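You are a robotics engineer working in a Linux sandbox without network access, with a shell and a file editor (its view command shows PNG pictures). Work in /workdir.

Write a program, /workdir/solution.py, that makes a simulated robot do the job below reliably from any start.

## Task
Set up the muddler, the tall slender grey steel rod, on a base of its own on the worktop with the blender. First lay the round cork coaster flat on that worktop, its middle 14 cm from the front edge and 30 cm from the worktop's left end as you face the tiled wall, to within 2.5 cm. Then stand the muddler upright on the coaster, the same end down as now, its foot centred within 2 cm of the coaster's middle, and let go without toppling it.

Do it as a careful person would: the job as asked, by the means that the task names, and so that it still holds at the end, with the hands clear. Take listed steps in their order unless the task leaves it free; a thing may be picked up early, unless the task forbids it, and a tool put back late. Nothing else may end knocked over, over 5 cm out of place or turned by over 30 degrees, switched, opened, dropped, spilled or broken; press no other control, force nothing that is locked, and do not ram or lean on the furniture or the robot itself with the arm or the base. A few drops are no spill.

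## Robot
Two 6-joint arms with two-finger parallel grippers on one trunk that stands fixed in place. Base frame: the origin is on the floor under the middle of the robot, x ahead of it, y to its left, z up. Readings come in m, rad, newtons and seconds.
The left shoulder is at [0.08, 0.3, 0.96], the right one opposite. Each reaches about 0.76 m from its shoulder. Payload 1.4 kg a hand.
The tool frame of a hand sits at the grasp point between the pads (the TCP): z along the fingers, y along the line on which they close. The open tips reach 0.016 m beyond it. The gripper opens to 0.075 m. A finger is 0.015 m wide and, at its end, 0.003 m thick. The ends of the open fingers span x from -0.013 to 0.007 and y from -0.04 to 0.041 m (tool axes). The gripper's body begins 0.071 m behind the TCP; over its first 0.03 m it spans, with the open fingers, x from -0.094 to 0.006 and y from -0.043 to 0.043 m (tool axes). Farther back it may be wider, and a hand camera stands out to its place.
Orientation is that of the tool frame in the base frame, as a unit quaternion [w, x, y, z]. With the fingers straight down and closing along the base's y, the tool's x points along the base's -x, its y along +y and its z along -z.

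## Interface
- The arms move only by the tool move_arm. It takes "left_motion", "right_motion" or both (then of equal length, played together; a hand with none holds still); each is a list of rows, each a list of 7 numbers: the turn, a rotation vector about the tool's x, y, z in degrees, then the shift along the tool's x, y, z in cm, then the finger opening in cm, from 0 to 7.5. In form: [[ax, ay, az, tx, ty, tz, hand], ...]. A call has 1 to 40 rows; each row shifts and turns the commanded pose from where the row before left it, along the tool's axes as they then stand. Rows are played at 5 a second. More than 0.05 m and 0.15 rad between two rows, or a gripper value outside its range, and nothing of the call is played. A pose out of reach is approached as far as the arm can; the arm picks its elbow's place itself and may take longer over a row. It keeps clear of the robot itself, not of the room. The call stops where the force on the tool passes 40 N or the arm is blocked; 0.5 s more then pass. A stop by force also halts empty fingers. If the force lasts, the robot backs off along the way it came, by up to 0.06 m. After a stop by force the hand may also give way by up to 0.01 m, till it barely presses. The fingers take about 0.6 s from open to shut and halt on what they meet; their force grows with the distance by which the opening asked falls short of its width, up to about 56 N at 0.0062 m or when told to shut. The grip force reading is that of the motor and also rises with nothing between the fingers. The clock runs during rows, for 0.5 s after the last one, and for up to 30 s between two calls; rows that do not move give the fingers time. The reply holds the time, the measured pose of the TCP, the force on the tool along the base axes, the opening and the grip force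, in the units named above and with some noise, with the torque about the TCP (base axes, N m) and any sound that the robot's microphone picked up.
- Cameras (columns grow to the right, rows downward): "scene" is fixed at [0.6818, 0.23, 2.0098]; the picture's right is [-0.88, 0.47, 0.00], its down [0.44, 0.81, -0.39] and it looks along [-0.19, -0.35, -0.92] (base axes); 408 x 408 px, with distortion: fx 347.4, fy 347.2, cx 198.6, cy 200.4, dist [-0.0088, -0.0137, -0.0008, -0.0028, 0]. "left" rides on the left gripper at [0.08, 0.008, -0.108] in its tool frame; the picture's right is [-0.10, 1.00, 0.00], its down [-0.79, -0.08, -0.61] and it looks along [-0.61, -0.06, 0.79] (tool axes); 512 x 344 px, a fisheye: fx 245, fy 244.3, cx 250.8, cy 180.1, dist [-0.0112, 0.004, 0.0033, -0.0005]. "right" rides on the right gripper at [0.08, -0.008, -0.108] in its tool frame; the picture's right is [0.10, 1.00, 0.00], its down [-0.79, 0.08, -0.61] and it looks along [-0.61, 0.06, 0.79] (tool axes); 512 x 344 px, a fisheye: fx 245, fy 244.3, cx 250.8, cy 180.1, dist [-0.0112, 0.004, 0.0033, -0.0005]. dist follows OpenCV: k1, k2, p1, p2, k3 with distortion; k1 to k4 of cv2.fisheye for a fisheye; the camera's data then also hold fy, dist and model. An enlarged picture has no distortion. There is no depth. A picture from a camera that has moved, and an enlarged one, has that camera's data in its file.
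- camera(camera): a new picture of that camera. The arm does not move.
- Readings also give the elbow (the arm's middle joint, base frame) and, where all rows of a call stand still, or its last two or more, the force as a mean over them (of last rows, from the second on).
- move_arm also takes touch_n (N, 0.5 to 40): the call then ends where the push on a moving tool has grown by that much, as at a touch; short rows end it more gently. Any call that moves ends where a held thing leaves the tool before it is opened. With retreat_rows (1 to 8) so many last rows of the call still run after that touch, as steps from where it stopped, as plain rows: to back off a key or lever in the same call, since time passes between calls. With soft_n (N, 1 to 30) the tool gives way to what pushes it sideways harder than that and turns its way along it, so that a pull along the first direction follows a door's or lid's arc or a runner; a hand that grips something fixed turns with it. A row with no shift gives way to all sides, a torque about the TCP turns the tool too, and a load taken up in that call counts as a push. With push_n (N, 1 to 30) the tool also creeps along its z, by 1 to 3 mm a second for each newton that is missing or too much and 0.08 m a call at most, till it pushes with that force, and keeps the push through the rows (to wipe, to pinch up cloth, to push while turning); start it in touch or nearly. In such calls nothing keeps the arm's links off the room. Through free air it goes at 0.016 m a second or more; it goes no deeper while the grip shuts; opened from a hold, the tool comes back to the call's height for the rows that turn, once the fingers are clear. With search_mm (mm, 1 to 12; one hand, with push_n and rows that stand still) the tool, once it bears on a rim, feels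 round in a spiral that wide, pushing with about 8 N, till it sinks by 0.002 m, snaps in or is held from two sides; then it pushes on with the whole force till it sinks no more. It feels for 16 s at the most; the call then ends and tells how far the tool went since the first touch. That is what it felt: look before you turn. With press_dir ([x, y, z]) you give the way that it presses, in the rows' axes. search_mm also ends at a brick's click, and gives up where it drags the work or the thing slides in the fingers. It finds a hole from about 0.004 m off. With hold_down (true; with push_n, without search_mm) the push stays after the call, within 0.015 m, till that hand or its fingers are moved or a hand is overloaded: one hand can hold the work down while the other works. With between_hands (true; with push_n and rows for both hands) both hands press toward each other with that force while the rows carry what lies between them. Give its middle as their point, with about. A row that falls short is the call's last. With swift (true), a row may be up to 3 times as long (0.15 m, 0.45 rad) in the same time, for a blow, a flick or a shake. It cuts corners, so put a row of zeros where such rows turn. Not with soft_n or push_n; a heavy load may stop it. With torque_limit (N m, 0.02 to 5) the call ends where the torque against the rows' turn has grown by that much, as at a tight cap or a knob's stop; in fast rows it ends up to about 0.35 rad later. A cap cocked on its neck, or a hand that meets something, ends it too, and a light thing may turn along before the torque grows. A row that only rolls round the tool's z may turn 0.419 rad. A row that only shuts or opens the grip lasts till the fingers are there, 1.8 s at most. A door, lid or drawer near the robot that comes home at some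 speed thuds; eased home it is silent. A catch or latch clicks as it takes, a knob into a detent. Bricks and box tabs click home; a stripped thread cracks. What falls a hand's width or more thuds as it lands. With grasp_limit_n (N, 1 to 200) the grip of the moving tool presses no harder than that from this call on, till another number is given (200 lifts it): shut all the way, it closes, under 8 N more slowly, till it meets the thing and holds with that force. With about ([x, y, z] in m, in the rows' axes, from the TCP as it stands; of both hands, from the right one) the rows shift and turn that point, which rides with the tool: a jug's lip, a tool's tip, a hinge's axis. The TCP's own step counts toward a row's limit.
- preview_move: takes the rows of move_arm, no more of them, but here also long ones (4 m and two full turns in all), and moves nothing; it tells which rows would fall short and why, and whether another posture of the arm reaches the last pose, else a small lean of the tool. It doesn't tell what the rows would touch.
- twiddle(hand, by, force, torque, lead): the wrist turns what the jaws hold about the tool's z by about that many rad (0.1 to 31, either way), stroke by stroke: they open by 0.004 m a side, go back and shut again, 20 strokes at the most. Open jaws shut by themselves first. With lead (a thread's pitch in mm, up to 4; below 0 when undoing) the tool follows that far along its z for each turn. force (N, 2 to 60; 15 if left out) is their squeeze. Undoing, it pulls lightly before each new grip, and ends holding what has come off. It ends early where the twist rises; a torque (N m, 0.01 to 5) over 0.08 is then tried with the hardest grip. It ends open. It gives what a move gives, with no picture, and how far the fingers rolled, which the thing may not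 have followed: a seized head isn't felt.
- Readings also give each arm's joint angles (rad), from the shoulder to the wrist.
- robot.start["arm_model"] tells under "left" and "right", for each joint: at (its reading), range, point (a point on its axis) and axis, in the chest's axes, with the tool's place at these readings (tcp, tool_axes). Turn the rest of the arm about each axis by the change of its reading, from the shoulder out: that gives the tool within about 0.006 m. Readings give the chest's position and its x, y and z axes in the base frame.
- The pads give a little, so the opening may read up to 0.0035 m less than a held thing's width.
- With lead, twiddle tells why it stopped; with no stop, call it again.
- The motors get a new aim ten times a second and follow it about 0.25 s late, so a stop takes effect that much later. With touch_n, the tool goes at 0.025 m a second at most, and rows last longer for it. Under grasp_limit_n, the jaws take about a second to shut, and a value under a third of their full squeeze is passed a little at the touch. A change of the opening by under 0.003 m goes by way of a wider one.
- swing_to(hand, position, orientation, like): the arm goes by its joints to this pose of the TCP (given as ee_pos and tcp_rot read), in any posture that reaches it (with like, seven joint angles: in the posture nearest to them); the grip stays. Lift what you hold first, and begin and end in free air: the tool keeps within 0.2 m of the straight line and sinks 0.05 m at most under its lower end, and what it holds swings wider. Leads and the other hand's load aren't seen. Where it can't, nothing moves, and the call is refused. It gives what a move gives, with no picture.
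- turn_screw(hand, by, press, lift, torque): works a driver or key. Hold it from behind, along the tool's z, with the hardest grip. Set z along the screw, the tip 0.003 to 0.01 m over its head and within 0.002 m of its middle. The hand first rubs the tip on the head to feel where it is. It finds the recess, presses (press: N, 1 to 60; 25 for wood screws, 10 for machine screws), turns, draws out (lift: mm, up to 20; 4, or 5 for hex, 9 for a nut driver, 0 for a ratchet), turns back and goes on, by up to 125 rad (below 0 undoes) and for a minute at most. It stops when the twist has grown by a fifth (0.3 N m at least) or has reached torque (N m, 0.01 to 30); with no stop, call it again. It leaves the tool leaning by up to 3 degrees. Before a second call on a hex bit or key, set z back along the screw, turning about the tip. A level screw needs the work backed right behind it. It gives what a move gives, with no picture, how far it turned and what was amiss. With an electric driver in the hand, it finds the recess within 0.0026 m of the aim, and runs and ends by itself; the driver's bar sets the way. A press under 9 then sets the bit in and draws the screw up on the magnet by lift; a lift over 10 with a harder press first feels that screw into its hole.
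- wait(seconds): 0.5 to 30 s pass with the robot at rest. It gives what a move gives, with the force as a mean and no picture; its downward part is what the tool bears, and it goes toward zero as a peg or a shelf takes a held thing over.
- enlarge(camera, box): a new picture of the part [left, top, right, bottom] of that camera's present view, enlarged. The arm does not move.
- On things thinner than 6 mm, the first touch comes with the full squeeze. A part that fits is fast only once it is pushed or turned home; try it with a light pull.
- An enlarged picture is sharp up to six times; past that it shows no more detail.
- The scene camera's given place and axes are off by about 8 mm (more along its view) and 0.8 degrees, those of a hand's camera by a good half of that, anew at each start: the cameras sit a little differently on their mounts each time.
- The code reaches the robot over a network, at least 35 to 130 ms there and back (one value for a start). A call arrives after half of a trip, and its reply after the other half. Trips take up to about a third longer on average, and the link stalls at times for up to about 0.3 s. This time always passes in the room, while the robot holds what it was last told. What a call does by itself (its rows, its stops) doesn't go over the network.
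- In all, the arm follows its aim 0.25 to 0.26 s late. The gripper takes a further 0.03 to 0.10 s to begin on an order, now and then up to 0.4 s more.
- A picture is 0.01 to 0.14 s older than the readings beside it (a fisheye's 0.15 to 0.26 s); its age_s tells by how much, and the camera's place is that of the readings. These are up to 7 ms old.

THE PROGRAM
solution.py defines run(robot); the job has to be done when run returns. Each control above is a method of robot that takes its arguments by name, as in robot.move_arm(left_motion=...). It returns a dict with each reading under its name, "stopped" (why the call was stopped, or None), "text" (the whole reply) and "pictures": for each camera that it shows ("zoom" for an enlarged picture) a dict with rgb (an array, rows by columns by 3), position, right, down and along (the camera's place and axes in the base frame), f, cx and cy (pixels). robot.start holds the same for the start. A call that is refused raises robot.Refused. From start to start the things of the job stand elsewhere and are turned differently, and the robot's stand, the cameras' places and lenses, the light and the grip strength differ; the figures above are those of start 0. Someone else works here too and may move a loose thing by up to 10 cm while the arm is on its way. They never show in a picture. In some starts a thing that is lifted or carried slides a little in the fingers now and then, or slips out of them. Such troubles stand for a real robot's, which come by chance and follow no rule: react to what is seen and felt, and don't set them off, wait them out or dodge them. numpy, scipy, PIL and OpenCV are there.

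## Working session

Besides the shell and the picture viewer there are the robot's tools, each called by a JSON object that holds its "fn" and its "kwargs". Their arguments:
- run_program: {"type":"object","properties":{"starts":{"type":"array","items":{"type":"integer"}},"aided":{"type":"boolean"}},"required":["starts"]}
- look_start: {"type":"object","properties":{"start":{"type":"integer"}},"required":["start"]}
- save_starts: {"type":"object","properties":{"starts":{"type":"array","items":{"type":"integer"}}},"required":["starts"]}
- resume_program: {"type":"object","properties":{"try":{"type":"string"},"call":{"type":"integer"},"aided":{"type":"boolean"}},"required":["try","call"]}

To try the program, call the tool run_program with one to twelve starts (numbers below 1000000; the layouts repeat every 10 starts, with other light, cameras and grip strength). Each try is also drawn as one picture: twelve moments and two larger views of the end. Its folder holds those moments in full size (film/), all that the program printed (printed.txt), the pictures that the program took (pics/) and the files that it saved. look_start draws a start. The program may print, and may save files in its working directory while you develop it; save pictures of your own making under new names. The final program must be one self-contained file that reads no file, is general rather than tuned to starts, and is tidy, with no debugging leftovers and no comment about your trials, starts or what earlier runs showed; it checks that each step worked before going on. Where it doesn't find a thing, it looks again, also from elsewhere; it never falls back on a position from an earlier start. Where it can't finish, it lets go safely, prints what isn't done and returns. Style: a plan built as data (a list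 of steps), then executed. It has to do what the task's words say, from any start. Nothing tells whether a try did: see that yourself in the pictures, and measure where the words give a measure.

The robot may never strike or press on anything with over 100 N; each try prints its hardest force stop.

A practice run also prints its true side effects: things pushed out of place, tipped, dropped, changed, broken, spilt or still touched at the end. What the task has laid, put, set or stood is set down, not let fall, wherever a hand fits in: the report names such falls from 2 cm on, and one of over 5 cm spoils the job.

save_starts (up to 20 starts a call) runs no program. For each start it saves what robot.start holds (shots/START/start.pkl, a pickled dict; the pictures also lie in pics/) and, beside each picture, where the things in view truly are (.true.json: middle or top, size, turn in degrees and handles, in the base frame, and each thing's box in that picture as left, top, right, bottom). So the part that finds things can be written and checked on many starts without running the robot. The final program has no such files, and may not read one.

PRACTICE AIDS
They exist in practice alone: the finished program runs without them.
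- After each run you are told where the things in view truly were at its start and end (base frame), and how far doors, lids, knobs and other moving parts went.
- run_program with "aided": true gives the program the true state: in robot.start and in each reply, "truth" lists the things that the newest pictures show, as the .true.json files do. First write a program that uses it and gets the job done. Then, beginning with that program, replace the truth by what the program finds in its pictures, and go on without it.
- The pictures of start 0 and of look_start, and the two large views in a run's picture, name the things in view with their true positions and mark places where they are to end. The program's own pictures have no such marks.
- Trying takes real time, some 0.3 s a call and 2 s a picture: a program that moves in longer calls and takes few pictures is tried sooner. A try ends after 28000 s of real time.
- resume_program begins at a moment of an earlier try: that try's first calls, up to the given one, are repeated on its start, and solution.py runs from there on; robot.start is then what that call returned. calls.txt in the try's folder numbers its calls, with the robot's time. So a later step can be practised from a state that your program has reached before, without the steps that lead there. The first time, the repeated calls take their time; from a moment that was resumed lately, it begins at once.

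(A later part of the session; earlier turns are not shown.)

```bash
cd /workdir; for s in 1 3 4; do echo == $s; sed -n '1,/RESULT end/p' runs/009_start$s/printed.txt | grep 'RESULT\|skew\|!!'; done; sed -n '/skew hover/,/RESULT end/p' runs/009_start1/printed.txt | sed -n '1,/RESULT end/p' | sed 's/| ([^)]*)//' | cut -c1-170 | head -30
```

```text
== 1
  skew rest_left [-0.57  2.92 -4.52] [0.09 0.16 0.27]
  skew rest_right [-2.65 -2.72 -0.78] [0.07 0.12 0.28]
  skew hover [ 0.38  2.87 -6.35] [0.12 0.13 0.15]
RESULT top 0.9403
RESULT stretch 0.3195450430856824 0.41008819238910554
RESULT z [-1.1  2.2  3.3 -1.2 -2.2  0.5  2.2  2.3  2.1  2.1  2.1  2.4  2.2  2.8  2.8  2.9  3.   3. ] 
RESULT Fz [ 2.8  2.4  1.8 -1.7 -0.6  1.5 -1.8 -0.9  0.9  1.6  2.5  2.5  0.4  0.5  1.9 -0.2  0.5  0.1]
RESULT seat [-0.007  0.031]
RESULT end left 1 [-6. 57.  0.]
== 3
  skew rest_left [-2.69 -0.5  -1.51] [0.09 0.16 0.32]
  skew rest_right [-0.52 -0.97  1.33] [0.06 0.14 0.24]
  skew hover [-1.37  2.23 -1.4 ] [0.11 0.13 0.13]
RESULT top 0.9374
RESULT stretch 0.277726956287047 0.3921515989836601
RESULT z [-0.2  2.2  1.4  0.2 -0.7 -2.7  0.1  2.1  1.8  1.5  1.3  1.1  1.3  0.9  1.  -3.6 -2.1 -3.   0.3 -0.1  0.3  1.7  1.4] 
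RESULT Fz [ 0.7  0.3  1.   0.8  0.7 -0.5 -0.1 -1.4  0.5 -0.3  1.3  1.7  1.4  1.6  1.1  0.7 -0.1 -0.2 -1.3 -0.6 -1.  -0.8  0.3]
RESULT seat [-0.157  0.07 ]
RESULT end left 1 [-62. 201.   0.]
== 4
  skew rest_left [ 0.19 -0.57  1.56] [0.09 0.15 0.37]
  skew rest_right [-0.55 -0.42  0.68] [0.08 0.17 0.26]
  skew hover [-0.53 -0.18  1.29] [0.14 0.22 0.19]
RESULT top 0.9267
RESULT stretch 0.36100743320964723 0.48755640535123423
RESULT z [ 0.3  2.1  3.6  3.2  3.3  3.2  4.2  4.9  5.9  6.6  7.7  8.2  9.4 10.7 10.8] 
RESULT Fz [ 0.3  0.7  4.2  1.8  2.8  4.9  2.1  0.8  2.7  1.2  0.2  2.5 -0.7  0.   0.8]
RESULT seat [0.034 0.002]
RESULT end left 1 [-2.  8.  0.]
  skew hover [ 0.38  2.87 -6.35] [0.12 0.13 0.15]
l 13.7 [0.4453 0.2088 0.9585] err [1. 1. 5.] [-0.4 -0.6  0.1] lag [1. 1. 5.] [-0.5 -0.6  0.1] F [3.7, -0.3, 2.3] 0.0748 0.0  [0.448, 0.203]
l 14.4 [0.4441 0.2073 0.9527] err [-0. -0. -0.] [-0.  -0.3  0.1] lag [1. 1. 5.] [-0.5 -0.9  0.3] F [-0.8, 1.9, 1.0] 0.0748 0.1  [0.448, 0.203]
l 15.2 [0.4437 0.2076 0.9483] err   lag [1. 1. 5.] [-0.5 -0.6  0.1] F [-0.4, 0.7, 2.1] 0.0748 0.1  [0.448, 0.203]
l 16.0 [0.4432 0.2075 0.9445] err   lag [0. 1. 5.] [-0.4 -0.7  0.1] F [0.2, 1.6, 2.4] 0.0748 0.1  [0.448, 0.203]
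l 16.7 [0.4434 0.2074 0.9403] err   lag [0. 1. 5.] [-0.3 -0.6  0.1] F [-1.3, 0.8, 1.6] 0.0748 0.0  [0.448, 0.203]
l 17.6 [0.4449 0.2069 0.9403] err   lag [2. 0. 9.] [-0.6 -1.   0.3] F [3.1, 1.0, 5.3] 0.0748 0.1  [0.449, 0.202]
l 18.3 [0.4461 0.206  0.9399] err   lag [ 3. -1. 12.] [-0.7 -1.5  0.4] F [0.6, 0.1, 6.3] 0.0748 0.0  [0.451, 0.201]
RESULT top 0.9403
RESULT stretch 0.3195450430856824 0.41008819238910554
l 19.9 [0.4444 0.2061 0.9551] err [-2.  0. -5.] [ 0.7  0.3 -0.4] lag [-2.  0. -5.] [ 0.7  0.2 -0.4] F [3.8, 0.8, -0.4] 0.0748 0.0  [0.451, 0.201]
l 21.5 [0.4114 0.2533 0.9518] err [ 2.  0. -2.] [-0.3  0.1  0.1] lag [ 2.  0. -2.] [-0.3  0.1  0.1] F [0.9, -1.6, -0.5] 0.0748 0.0  [0.451, 0.201]
l 22.5 [0.4063 0.2544 0.9432] err [-3.  1. -1.] [-0.   0.4 -0.3] lag [-0.  1. -3.] [-0.1  0.5 -0.3] F [4.1, 0.5, 2.8] 0.0748 0.0  [0.451, 0.201]
l 23.2 [0.4077 0.2539 0.9415] err [-1.  1.  2.] [-0.1  0.   0. ] lag [-0.  2. -0.] [-0.2  0.3 -0.1] F [2.6, -0.1, 2.4] 0.0748 0.0  [0.451, 0.201]
l 24.0 [0.4095 0.2534 0.9406] err [1. 0. 3.] [-0.5 -0.3  0.4] lag [1. 2. 3.] [-0.7  0.   0.3] F [-0.6, -0.6, 1.8] 0.0748 0.0  [0.451, 0.201]
l 25.0 [0.4122 0.2467 0.9361] err [-2.  0. -1.] [ 0.1 -0.4  0.2] lag [-2.  2.  1.] [-0.3 -0.2  0.3] F [-5.5, 0.0, -1.7] 0.0748 0.0  [0.451, 0.201]
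l 25.9 [0.4171 0.2399 0.9351] err [-2. -0. -2.] [ 0.8 -0.2  0. ] lag [-3.  1. -1.] [ 0.4 -0.3  0.2] F [-3.7, 0.9, -0.6] 0.0748 0.1  [0.451, 0.201]
l 26.9 [0.4254 0.234  0.9378] err [1. 0. 0.] [ 0.1 -0.1 -0.2] lag [-1.  2. -0.] [ 0.1 -0.3  0. ] F [3.4, 1.4, 1.5] 0.0748 0.0  [0.451, 0.201]
l 28.3 [0.4304 0.2193 0.9395] err [-0.  1.  2.] [-0.4 -0.4  0.1] lag [-2.  3.  2.] [-0.4 -0.6  0.2] F [-4.1, 0.8, -1.8] 0.0748 0.1  [0.452, 0.194]
l 29.6 [0.4388 0.2021 0.9396] err [2. 0. 2.] [-0.5 -0.3  0.2] lag [0. 2. 4.] [-0.7 -0.6  0.4] F [-6.6, 0.8, -0.9] 0.0748 0.5  [0.46, 0.186]
l 31.0 [0.4448 0.1863 0.9394] err [2. 0. 2.] [-0.7 -0.5  0.3] lag [1. 2. 5.] [-1.2 -0.9  0.6] F [-3.6, 0.6, 0.9] 0.0748 0.0  [0.466, 0.178]
l 32.3 [0.452  0.1714 0.9394] err [3. 1. 2.] [-0.5 -0.3  0.4] lag [3. 3. 7.] [-1.3 -1.   0.8] F [-4.1, 2.3, 1.6] 0.0748 0.0  [0.472, 0.168]
l 33.7 [0.4572 0.1564 0.9394] err [2. 2. 2.] [-0.8 -0.4  0.3] lag [4. 5. 9.] [-1.8 -1.1  1. ] F [-4.1, 1.9, 2.5] 0.0748 0.0  [0.477, 0.157]
l 35.1 [0.4632 0.1392 0.9397] err [2. 0. 2.] [-0.3 -0.8  0.3] lag [ 6.  4. 10.] [-1.8 -1.7  1.1] F [-2.4, 2.5, 2.5] 0.0748 0.0  [0.483, 0.144]
l 36.4 [0.4687 0.1227 0.9395] err [ 1. -0.  2.] [-0.3 -0.4  0.2] lag [ 6.  4. 10.] [-2.  -1.8  1.2] F [-4.8, 2.2, 0.4] 0.0748 0.0  [0.488, 0.132]
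l 37.8 [0.4746 0.108  0.9401] err [1. 1. 3.] [ 0.  -0.2 -0.2] lag [ 7.  5. 11.] [-1.8 -1.8  0.9] F [-2.6, 3.3, 0.5] 0.0748 0.1  [0.494, 0.121]
l 39.2 [0.4795 0.09   0.9401] err [ 0. -1.  3.] [ 0.4 -0.3 -0.2] lag [ 6.  3. 11.] [-1.5 -2.1  0.8] F [-4.6, 2.7, 1.9] 0.0748 0.0  [0.5, 0.108]
l 40.5 [0.485  0.0757 0.9402] err [-1.  0.  3.] [-0.1 -0.  -0.1] lag [ 6.  4. 11.] [-1.7 -1.9  0.8] F [-5.0, 2.1, -0.2] 0.0748 0.1  [0.505, 0.097]
l 41.9 [0.4914 0.0597 0.9403] err [-0.  0.  3.] [-0.1  0.1 -0.2] lag [ 6.  4. 11.] [-1.8 -1.8  0.6] F [-4.8, 3.7, 0.5] 0.0748 0.1  [0.512, 0.084]
l 42.7 [0.492  0.0593 0.9403] err [ 0. -0.  3.] [-0.1  0.1 -0.2] lag [ 6.  4. 11.] [-1.8 -1.8  0.5] F [-4.9, 2.9, 0.1] 0.0748 0.1  [0.512, 0.084]
```

```bash
cd /workdir; ls; ls dev runs; cat dev/lib2.py; cat dev/cams.py; cat dev/common.py
```

```text
dev
pics
runs
shots
solution.py
start0
dev:
a.png
cams.py
common.py
e1.py
e2.py
e3.py
e4.py
e5.py
e6.py
lib.py
lib2.py
m0.png
m1.png
mont.py
ov.py
tile.py

runs:
002_start1
003_start0
004_start0
005_start1
006_start2
006_start3
007_start3
008_start1
008_start2
009_start1
009_start3
009_start4
import numpy as np, cv2, pickle
from scipy.spatial.transform import Rotation as Rot
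np.set_printoptions(precision=4,suppress=True,linewidth=160)
TOP=0.91
UP=np.array([0,0,1.0])
def hand_rot(heading,pitch):
    z=np.array([np.cos(pitch)*np.cos(heading),np.cos(pitch)*np.sin(heading),-np.sin(pitch)])
    y=np.array([-np.sin(heading),np.cos(heading),0.0])
    return np.column_stack([np.cross(y,z),y,z])
def rv(R): return Rot.from_matrix(R).as_rotvec()
def rm(w): return Rot.from_rotvec(w).as_matrix()
class Arm:
    def __init__(s,robot,side):
        s.robot,s.side=robot,side; s.r=robot.start; s.grip=7.5
        s.base=np.array([0.06,0.3 if side=='left' else -0.3,0]); s.skew=np.eye(3)
        s.aim=(s.pos,s.read_rot)
    @property
    def pos(s): return np.array(s.r[s.side+'_ee_pos'])
    @property
    def read_rot(s):
        w,x,y,z=s.r[s.side+'_tcp_rot']; return Rot.from_quat([x,y,z,w]).as_matrix()
    @property
    def rot(s): return s.read_rot@s.skew
    def get(s,k): return s.r[s.side+'_'+k]
    def heading(s,p): return np.arctan2(p[1]-s.base[1],p[0]-s.base[0])
    def out(s,p): h=s.heading(p); return np.array([np.cos(h),np.sin(h),0])
    def radius(s,p): return np.linalg.norm((p-s.base)[:2])
    def facing(s,p,pitch): return hand_rot(s.heading(p),np.radians(pitch))
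    def command(s,q,Q,step=0.03,turn=0.1,rest=0):
        p,R=s.aim; q=np.asarray(q,float); w=rv(R.T@Q); rows=[]
        n=max(1,int(np.ceil(max(np.linalg.norm(q-p)/step,np.linalg.norm(w)/turn))))
        for i in range(n):
            rows.append([*np.degrees(w/n),*((R@rm(w*i/n)).T@(q-p)/n*100),s.grip])
        rows+=[[0]*6+[s.grip]]*rest
        rows=np.array(rows,float).tolist()
        s.aim=(q,Q)
        for i in range(0,len(rows),40):
            s.r=s.robot.move_arm(**{s.side+'_motion':rows[i:i+40]})
            if s.r['stopped'] or 'out of reach' in s.r['text']:
                print('!!',s.r['stopped'],[l for l in s.r['text'].split('\n') if 'reach' in l])
                s.aim=(s.pos,s.read_rot); break
    def go(s,p,R,step=0.03,trims=0,tol=0.003,lead=0):
        Q=R@s.skew.T
        s.command(p+lead,Q,step); s.say(p,R)
        for _ in range(trims):
            e=p-s.pos; w=rv(Q@s.read_rot.T)
            if np.linalg.norm(e)<tol and np.linalg.norm(w)<0.015: break
            s.command(s.aim[0]+e,rm(w)@s.aim[1],min(step,0.01)); s.say(p,R)
    def fingers(s,g,n=1): s.grip=g; s.command(*s.aim,rest=n-1); s.say()
    def say(s,p=None,R=None):
        e='' if p is None else ((s.pos-p)*1000).round(0)
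        a='' if R is None else np.degrees(rv(R.T@s.rot)).round(1)
        T=truth(s.r); t=T.get('steel muddler'); c=T.get('coaster')
        print(s.side[0],s.r['clock'],s.pos,'err',e,a,'lag',((s.pos-s.aim[0])*1000).round(0),np.degrees(rv(s.aim[1].T@s.read_rot)).round(1),'F',s.get('contact_force'),s.get('opening'),s.get('grasp_force'),'|',t and (t['centre'],t['tilt'],t['foot_top_z'][0]),c and c['centre'][:2])
def truth(r): return {t['name']:t for t in r.get('truth',[])}
import numpy as np, cv2, json, pickle
def load(path):
    c=json.load(open(path+'.json'))
    for k in ('position','right','down','along','dist'):
        if k in c: c[k]=np.array(c[k],float)
    c['rgb']=cv2.imread(path+'.png')[:,:,::-1].copy(); return c
def project(c,P):
    d=np.asarray(P,float)-c['position']
    x,y,z=d@c['right'],d@c['down'],d@c['along']
    if c.get('model')=='fisheye':
        r=np.hypot(x,y)+1e-12; t=np.arctan2(r,z); k=c['dist']
        s=t*(1+k[0]*t**2+k[1]*t**4+k[2]*t**6+k[3]*t**8)/r; a,b=x*s,y*s
    else:
        a,b=x/z,y/z
        if 'dist' in c:
            k1,k2,p1,p2,k3=c['dist']; r=a*a+b*b; s=1+k1*r+k2*r*r+k3*r**3
            a,b=a*s+2*p1*a*b+p2*(r+2*a*a),b*s+p1*(r+2*b*b)+2*p2*a*b
    return np.stack([c['cx']+c['f']*a,c['cy']+c.get('fy',c['f'])*b],-1)
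from scipy.spatial.transform import Rotation as Rot
def axes(c): return np.column_stack([c['right'],c['down'],c['along']])
def rays(c,px):
    px=np.asarray(px,float); a=(px[...,0]-c['cx'])/c['f']; b=(px[...,1]-c['cy'])/c.get('fy',c['f'])
    if c.get('model')=='fisheye':
        r=np.hypot(a,b)+1e-12; t=r.copy(); k=c['dist']
        for _ in range(5): t=r/(1+k[0]*t**2+k[1]*t**4+k[2]*t**6+k[3]*t**8)
        v=np.stack([a/r*np.sin(t),b/r*np.sin(t),np.cos(t)],-1)
    else:
        v=np.stack([a,b,a*0+1],-1); v/=np.linalg.norm(v,axis=-1,keepdims=True)
    return v@axes(c).T
def level(c,show=None):
    g=cv2.cvtColor(c['rgb'],cv2.COLOR_RGB2GRAY)
    g=cv2.resize(g,None,fx=2,fy=2,interpolation=cv2.INTER_CUBIC)
    seg=(cv2.createLineSegmentDetector(cv2.LSD_REFINE_STD,0.8,0.6,1.0).detect(g)[0].reshape(-1,2,2)+0.5)/2-0.5
    ln=np.linalg.norm(seg[:,0]-seg[:,1],axis=1); mid=seg.mean(1)
    keep=(ln>8)&(np.hypot(mid[:,0]-c['cx'],mid[:,1]-c['cy'])<245)&~((mid[:,1]>140)&(np.abs(mid[:,0]-c['cx'])<75+(mid[:,1]-140)*0.95))
    seg,ln=seg[keep],ln[keep]
    a,b=rays(c,seg[:,0]),rays(c,seg[:,1]); n=np.cross(a,b); n/=np.linalg.norm(n,axis=1,keepdims=True)
    R=np.eye(3)
    for s in np.radians([6,5,4,3,3,2,2,1.5,1.5,1,1,1,1,1]):
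        m=n@R.T; k=np.abs(m).argmin(1); e=np.eye(3)[k]; r=(m*e).sum(1)
        w=np.minimum(ln,40)/10/(1+(r/s)**2)**2
        J=np.cross(m,e); H=(J*w[:,None]).T@J+np.eye(3)*0.1
        R=Rot.from_rotvec(-np.linalg.solve(H,(J*w[:,None]).T@r+0.1*Rot.from_matrix(R).as_rotvec())).as_matrix()@R
    if show is not None:
        for sg,kk,rr in zip(seg,k,r):
            cv2.line(show,tuple(np.int32(sg[0]*1.5)),tuple(np.int32(sg[1]*1.5)),[(0,0,255),(0,255,0),(255,0,0)][kk] if abs(rr)<0.025 else (128,128,128),1)
    return R,np.degrees(np.sqrt(np.diag(np.linalg.inv(H)))*0.017)
def turned(c,R,pivot):
    d=dict(c)
    for k in ('right','down','along'): d[k]=R@c[k]
    d['position']=pivot+R@(c['position']-pivot); return d
def tcp_of(c,side='right'):
    s=1 if side=='right' else -1
    M=np.array([[0.0995*s,0.995,0],[-0.79,0.079*s,-0.61],[-0.607,0.061*s,0.792]]).T
    T=axes(c)@M.T
    return c['position']-T@[0.08,-0.008*s,-0.108],T
LOG=[]
def shot(robot,tag,cam,A=None,box=None):
    r=robot.camera(camera=cam) if box is None else robot.enlarge(camera=cam,box=box)
    c=r['pictures'][cam if box is None else 'zoom']
    KNOWN.update(truth(r))
    LOG.append(dict(tag=tag,cam=c,truth=dict(KNOWN),side=cam,pos=A and A.pos,rot=A and A.read_rot,skew=A and A.skew,grip=A and A.get('opening')))
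    return c
KNOWN={}
def where(n): return np.array(KNOWN[n]['centre'])
def skew(robot,A,tag):
    c=shot(robot,tag,A.side,A)
    E,sd=level(turned(c,A.rot@A.read_rot.T,A.pos)); A.skew=A.read_rot.T@E@A.rot
    print('  skew',tag,np.degrees(rv(A.skew)).round(2),sd.round(2))
def rest(A): A.go(np.array([0.30,A.base[1],1.09]),hand_rot(0,np.radians(20)))
```

```bash
cd /workdir; cat dev/e3.py; echo -------; cat dev/e6.py; cat dev/tile.py
```

```text
LOG=[]
def shot(robot,tag,cam,A=None,box=None):
    r=robot.camera(camera=cam) if box is None else robot.enlarge(camera=cam,box=box)
    c=r['pictures'][cam if box is None else 'zoom']
    KNOWN.update(truth(r))
    LOG.append(dict(tag=tag,cam=c,truth=dict(KNOWN),side=cam,pos=A and A.pos,rot=A and A.read_rot,skew=A and A.skew,grip=A and A.get('opening')))
    return c
KNOWN={}
def where(n): return np.array(KNOWN[n]['centre'])
def skew(robot,A,tag):
    c=shot(robot,tag,A.side,A)
    E,sd=level(turned(c,A.rot@A.read_rot.T,A.pos)); A.skew=A.read_rot.T@E@A.rot
    print('  skew',tag,np.degrees(rv(A.skew)).round(2),sd.round(2))
def rest(A): A.go(np.array([0.30,A.base[1],1.09]),hand_rot(0,np.radians(20)))
def run(robot):
    try: job(robot)
    finally: pickle.dump(LOG,open('log.pkl','wb'))
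def job(robot):
    KNOWN.update(truth(robot.start))
    L,R=Arm(robot,'left'),Arm(robot,'right')
    for A in (L,R):
        if A.pos[2]<0.99: A.go(np.array([*A.pos[:2],0.995]),A.rot)
        rest(A); skew(robot,A,'rest_'+A.side)
    sc=shot(robot,'scene0','scene')
    w=np.array(KNOWN['left back bar worktop']['top']); goal=np.array([w[0]-0.17,w[1],0.913])
    for x0,x1 in ((0.26,0.56),(0.54,0.84)):
        for y0,y1 in ((-0.40,0.02),(0.0,0.42)):
            px=project(sc,np.array([[x,y,TOP] for x in (x0,x1) for y in (y0,y1)]))
            lo,hi=np.clip(px.min(0),0,408),np.clip(px.max(0),0,408)
            shot(robot,'tile','scene',box=[int(a) for a in (*lo,*hi)])
    for it in range(4):
        if it: shot(robot,'scene','scene')
        c=where('coaster'); print('COASTER off',((c-goal)*1000).round(0))
        if np.linalg.norm((goal-c)[:2])<0.008: break
        A=min((L,R),key=lambda A:(A.radius(c)>0.58,max(A.radius(c),A.radius(goal))))
        A.grip=0
        tcp=lambda c: c-A.out(c)*(0.015+0.009)+UP*0.018
        p=tcp(c); A.go(p+UP*0.07,A.facing(p,57)); shot(robot,'hover',A.side,A)
        c=where('coaster'); p=tcp(c); A.go(p+UP*0.025,A.facing(p,57),trims=1,tol=0.006); shot(robot,'low',A.side,A)
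        if np.linalg.norm(where('coaster')-c)>0.01:
            print('MOVED',where('coaster')-c); c=where('coaster'); p=tcp(c); A.go(p+UP*0.025,A.facing(p,57),trims=1,tol=0.006)
        A.go(p-UP*0.018,A.facing(p,57),step=0.008)
        if it==0: shot(robot,'press',A.side,A)
        p0=A.pos; c0=np.array(truth(A.r).get('coaster',KNOWN['coaster'])['centre'])
        q=p0+(goal-c0); over=A.radius(q)-0.56
        if over>0: q=q-A.out(q)*over
        A.go(q*[1,1,0]+UP*(p[2]-0.018),A.facing(q,57),step=0.01)
        for _ in range(3):
            e=(q-A.pos)*[1,1,0]
            if np.linalg.norm(e)<0.003: break
            A.command(A.aim[0]+e,A.aim[1],0.005); A.say(q)
        c1=np.array(truth(A.r).get('coaster',KNOWN['coaster'])['centre'])
        print('DRAG hand',((A.pos-p0)*1000).round(0),'coaster',((c1-c0)*1000).round(0))
        p=A.pos; A.command(p,A.read_rot,0.01); A.say()
        A.go(p+UP*0.05,A.facing(p,50),step=0.015)
        rest(A)
    R.grip=7.5; R.fingers(7.5); skew(robot,R,'viewA')
    R.go(np.array([0.33,-0.12,1.09]),hand_rot(np.radians(-10),np.radians(20))); skew(robot,R,'viewB')
    c=where('coaster'); d=L.out(c); L.grip=7.5
    L.go((c-0.19*d)*[1,1,0]+UP*1.06,L.facing(c,45)); skew(robot,L,'watch')
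    for back in (0.13,0.05,0.0):
        for _ in range(2):
            m=where('steel muddler'); rad=R.radius(m)
            pitch=20 if rad<0.66 else 15 if rad<0.68 else 10 if rad<0.70 else 5 if rad<0.715 else 0
            hgt=max(0.135,0.085+0.08*np.cos(np.radians(pitch))-0.108*np.sin(np.radians(pitch)))
            p=(m-(back-0.004)*R.out(m))*[1,1,0]+UP*(TOP+hgt)
            R.go(p,R.facing(m,pitch),step=0.03 if back>0.1 else 0.015,trims=0 if back>0.1 else 2); skew(robot,R,f'near{back}')
            if np.linalg.norm(where('steel muddler')-m)<0.005: break
            print('MOVED muddler',where('steel muddler')-m)
    R.fingers(4); R.fingers(0,2); z0=R.pos[2]; pitch=np.degrees(np.arcsin(-R.rot[2,2]))
    p=R.pos+UP*0.022; R.go(p,R.facing(p,pitch),step=0.006,trims=2,lead=UP*0.008); skew(robot,R,'lifted')
    lead=(R.aim[0]-R.pos)*UP; tilt=rv(R.read_rot.T@R.aim[1])*[0,1,0]
    c=where('coaster'); p=c*[1,1,0]+UP*(z0+0.022)
    R.command(p+lead,R.facing(p,pitch)@R.skew.T@rm(tilt),0.012); R.say(p,R.facing(p,pitch))
    for _ in range(2):
        e=p-R.pos; w=rv(R.facing(p,pitch)@R.rot.T)
        R.command(R.aim[0]+e,rm(w)@R.aim[1],0.01); R.say(p,R.facing(p,pitch))
    shot(robot,'above',L.side,L); shot(robot,'aboveR',R.side,R)
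    for k in range(8):
        R.command(R.aim[0]-UP*0.004,R.aim[1]); R.say(p,R.facing(p,pitch))
    shot(robot,'down',L.side,L); shot(robot,'down_scene','scene')
    g=R.get('opening')*100
    R.fingers(g+0.4,2); R.fingers(g+1.2); R.fingers(7.5)
    p=R.pos-0.12*R.out(c); R.go(p,R.facing(p,pitch),step=0.015)
    shot(robot,'done',L.side,L); skew(robot,R,'doneR')
    rest(R); rest(L); shot(robot,'end','scene')
-------
def flat(h): return np.array([np.cos(h),np.sin(h),0])
def stretch(A,p,R):
    W=p-0.044*R[:,0]-0.167*R[:,2]; o=A.out(W); z=R[:,2]
    d=o*(z@o)+UP*z[2]; d/=np.linalg.norm(d)
    return np.linalg.norm(W-0.0737*d-(A.base+0.02*o+UP*0.96))
def feel(A,floor):
    stalls=0; moved=False
    while A.aim[0][2]>floor:
        z=A.pos[2]; A.command(A.aim[0]-UP*0.004,A.aim[1]); A.say()
        if z-A.pos[2]>0.0015: moved=True; stalls=0
        else:
            stalls+=1
            if stalls==1: z1=A.pos[2]
            if stalls>=(2 if moved else 4): return z1
def skim(A,pts,R):
    Q=R@A.skew.T; lead=A.aim[0]-A.pos
    zs=[];fs=[]
    for p in pts:
        A.command(p+lead,rm(0.5*rv(Q@A.read_rot.T))@A.aim[1],0.005); A.say(p,R)
        lead=np.clip(lead+(p-A.pos)*[0.6,0.6,0.8],[-0.02,-0.02,-0.008],0.02)
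        zs.append(round((A.pos[2]-p[2])*1000,1)); fs.append(A.get('contact_force')[2])
    print('RESULT z',np.array(zs),'\nRESULT Fz',np.array(fs))
def line(a,b,s):
    n=int(np.ceil(np.linalg.norm(b-a)/s)); return [a+(b-a)*(i+1)/n for i in range(n)]
def stroke(robot,A,shift,h,side,pitch=50):
    now=lambda: np.array(truth(A.r).get('coaster',KNOWN['coaster'])['centre'])
    d=flat(h); R=hand_rot(h,np.radians(pitch)); A.grip=7.5
    c=now(); goal=c+shift
    A.go(c-d*0.02+UP*0.08,R); skew(robot,A,'hover')
    c=now(); A.go(c-d*0.006+UP*0.04,R,trims=1)
    top=feel(A,0.90); print('RESULT top',top)
    shot(robot,'touch',A.side,A)
    c=now(); shift=(goal-c)
    seat=(c-d*(0.042 if side>0 else -0.030))*[1,1,0]+UP*(top-0.003); start=seat-side*d*0.025
    print('RESULT stretch',stretch(A,start,R),stretch(A,seat+shift,R))
    A.go(A.pos+UP*0.02,R,step=0.01)
    A.go(start+UP*0.016,R,step=0.015)
    skim(A,[start+UP*0.007,start+UP*0.002,start]+line(start,seat,0.009)+line(seat,seat+shift,0.018)+[seat+shift],R)
    shot(robot,'pushed',A.side,A)
    print('RESULT seat',np.array([(now()-A.pos)@d,(now()-A.pos)@np.cross(UP,d)]).round(3))
    A.go(A.pos-side*d*0.008+UP*0.06,R,step=0.012)
    print('RESULT end',A.side,side,((now()-goal)*1000).round(0))
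def run(robot):
    try: job(robot)
    finally: pickle.dump(LOG,open('log.pkl','wb'))
def job(robot):
    KNOWN.update(truth(robot.start))
    L,R=Arm(robot,'left'),Arm(robot,'right')
    for A in (L,R):
        if A.pos[2]<0.99: A.go(np.array([*A.pos[:2],0.995]),A.rot)
        rest(A); skew(robot,A,'rest_'+A.side)
    sc=shot(robot,'scene0','scene')
    for x0,x1 in ((0.26,0.56),(0.54,0.84)):
        for y0,y1 in ((-0.40,0.02),(0.0,0.42)):
            px=project(sc,np.array([[x,y,TOP] for x in (x0,x1) for y in (y0,y1)]))
            lo,hi=np.clip(px.min(0),0,408),np.clip(px.max(0),0,408)
            shot(robot,'tile','scene',box=[int(a) for a in (*lo,*hi)])
    w=np.array(KNOWN['left back bar worktop']['top']); goal=np.array([w[0]-0.17,w[1],0.913])
    shift=goal-where('coaster'); way=np.arctan2(shift[1],shift[0])
    stroke(robot,L,shift,way+np.clip(np.radians(-45)-way,-0.3,0.3),1)
    rest(L); shot(robot,'scene','scene')
    h=R.heading(goal)
    stroke(robot,R,-0.03*flat(h+0.3),h,-1)
    rest(R); shot(robot,'scene','scene')
import sys,cv2,numpy as np,glob
out,cols,w=sys.argv[1],int(sys.argv[2]),int(sys.argv[3])
ims=[]
for f in sys.argv[4:]:
    im=cv2.imread(f); s=w/im.shape[1]; im=cv2.resize(im,None,fx=s,fy=s,interpolation=cv2.INTER_AREA if s<1 else cv2.INTER_CUBIC)[:,:w]
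    cv2.putText(im,f.split('/')[-1][:-4],(4,14),0,0.45,(0,255,0),1); ims.append(im)
H=max(i.shape[0] for i in ims)
ims=[np.pad(i,((0,H-i.shape[0]),(0,w-i.shape[1]),(0,0))) for i in ims]
while len(ims)%cols: ims.append(ims[0]*0)
cv2.imwrite(out,np.vstack([np.hstack(ims[i:i+cols]) for i in range(0,len(ims),cols)]))
```

```bash
cd /workdir; python dev/tile.py dev/a.png 5 380 $(for i in 0 1 2 3 4 5 6 7 8 9 10 11 12 13 14 15 16 17 18 19; do echo shots/$i/pics/000_scene.png; done); ls runs/009_start1/pics; cat shots/0/pics/000_scene.true.json | head -60
```

```text
000_left.json
000_left.png
000_right.json
000_right.png
000_scene.json
000_scene.png
003_left.json
003_left.png
007_right.json
007_right.png
008_scene.json
008_scene.png
009_zoom.json
009_zoom.png
010_zoom.json
010_zoom.png
011_zoom.json
011_zoom.png
012_zoom.json
012_zoom.png
014_left.json
014_left.png
023_left.json
023_left.png
048_left.json
048_left.png
052_scene.json
052_scene.png
054_right.json
054_right.png
063_right.json
063_right.png
083_right.json
083_right.png
087_scene.json
087_scene.png
{"time_s": 0.0, "things": [{"name": "coaster", "centre": [0.455, 0.157, 0.913], "size": [0.1, 0.1, 0.006], "yaw": -144.0, "tilt": 0, "foot_top_z": [0.91, 0.916], "box": [229, 270, 262, 303]}, {"name": "left back bar worktop", "top": [0.688, -0.073, 0.91], "size": [0.597, 0.596], "yaw": -90.0}, {"name": "steel muddler", "centre": [0.635, -0.365, 1.012], "size": [0.036, 0.036, 0.205], "yaw": 38.0, "tilt": 0, "foot_top_z": [0.91, 1.115], "box": [107, 145, 129, 183]}, {"name": "sponge", "centre": [0.49, -0.23, 0.926], "corners": [[0.531, -0.266, 0.913], [0.507, -0.179, 0.913], [0.449, -0.194, 0.913], [0.473, -0.281, 0.939]], "top_z": 0.942, "box": [162, 174, 194, 205]}, {"name": "blender speed dial", "centre": [0.619, 0.004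, 0.995], "handles": [[0.62, 0.004, 0.995]], "moves": "turns", "axis": [0.98, 0.17, -0.06], "pivot": [0.63, 0.006, 0.994], "now": 0.0, "shut_open": [0.0, 120.0], "box": [168, 257, 180, 269]}, {"name": "blender", "centre": [0.71, 0.02, 0.985], "size": [0.17, 0.17, 0.15], "yaw": -80.0, "tilt": 0, "foot_top_z": [0.91, 1.06], "box": [122, 260, 179, 315]}]}
```

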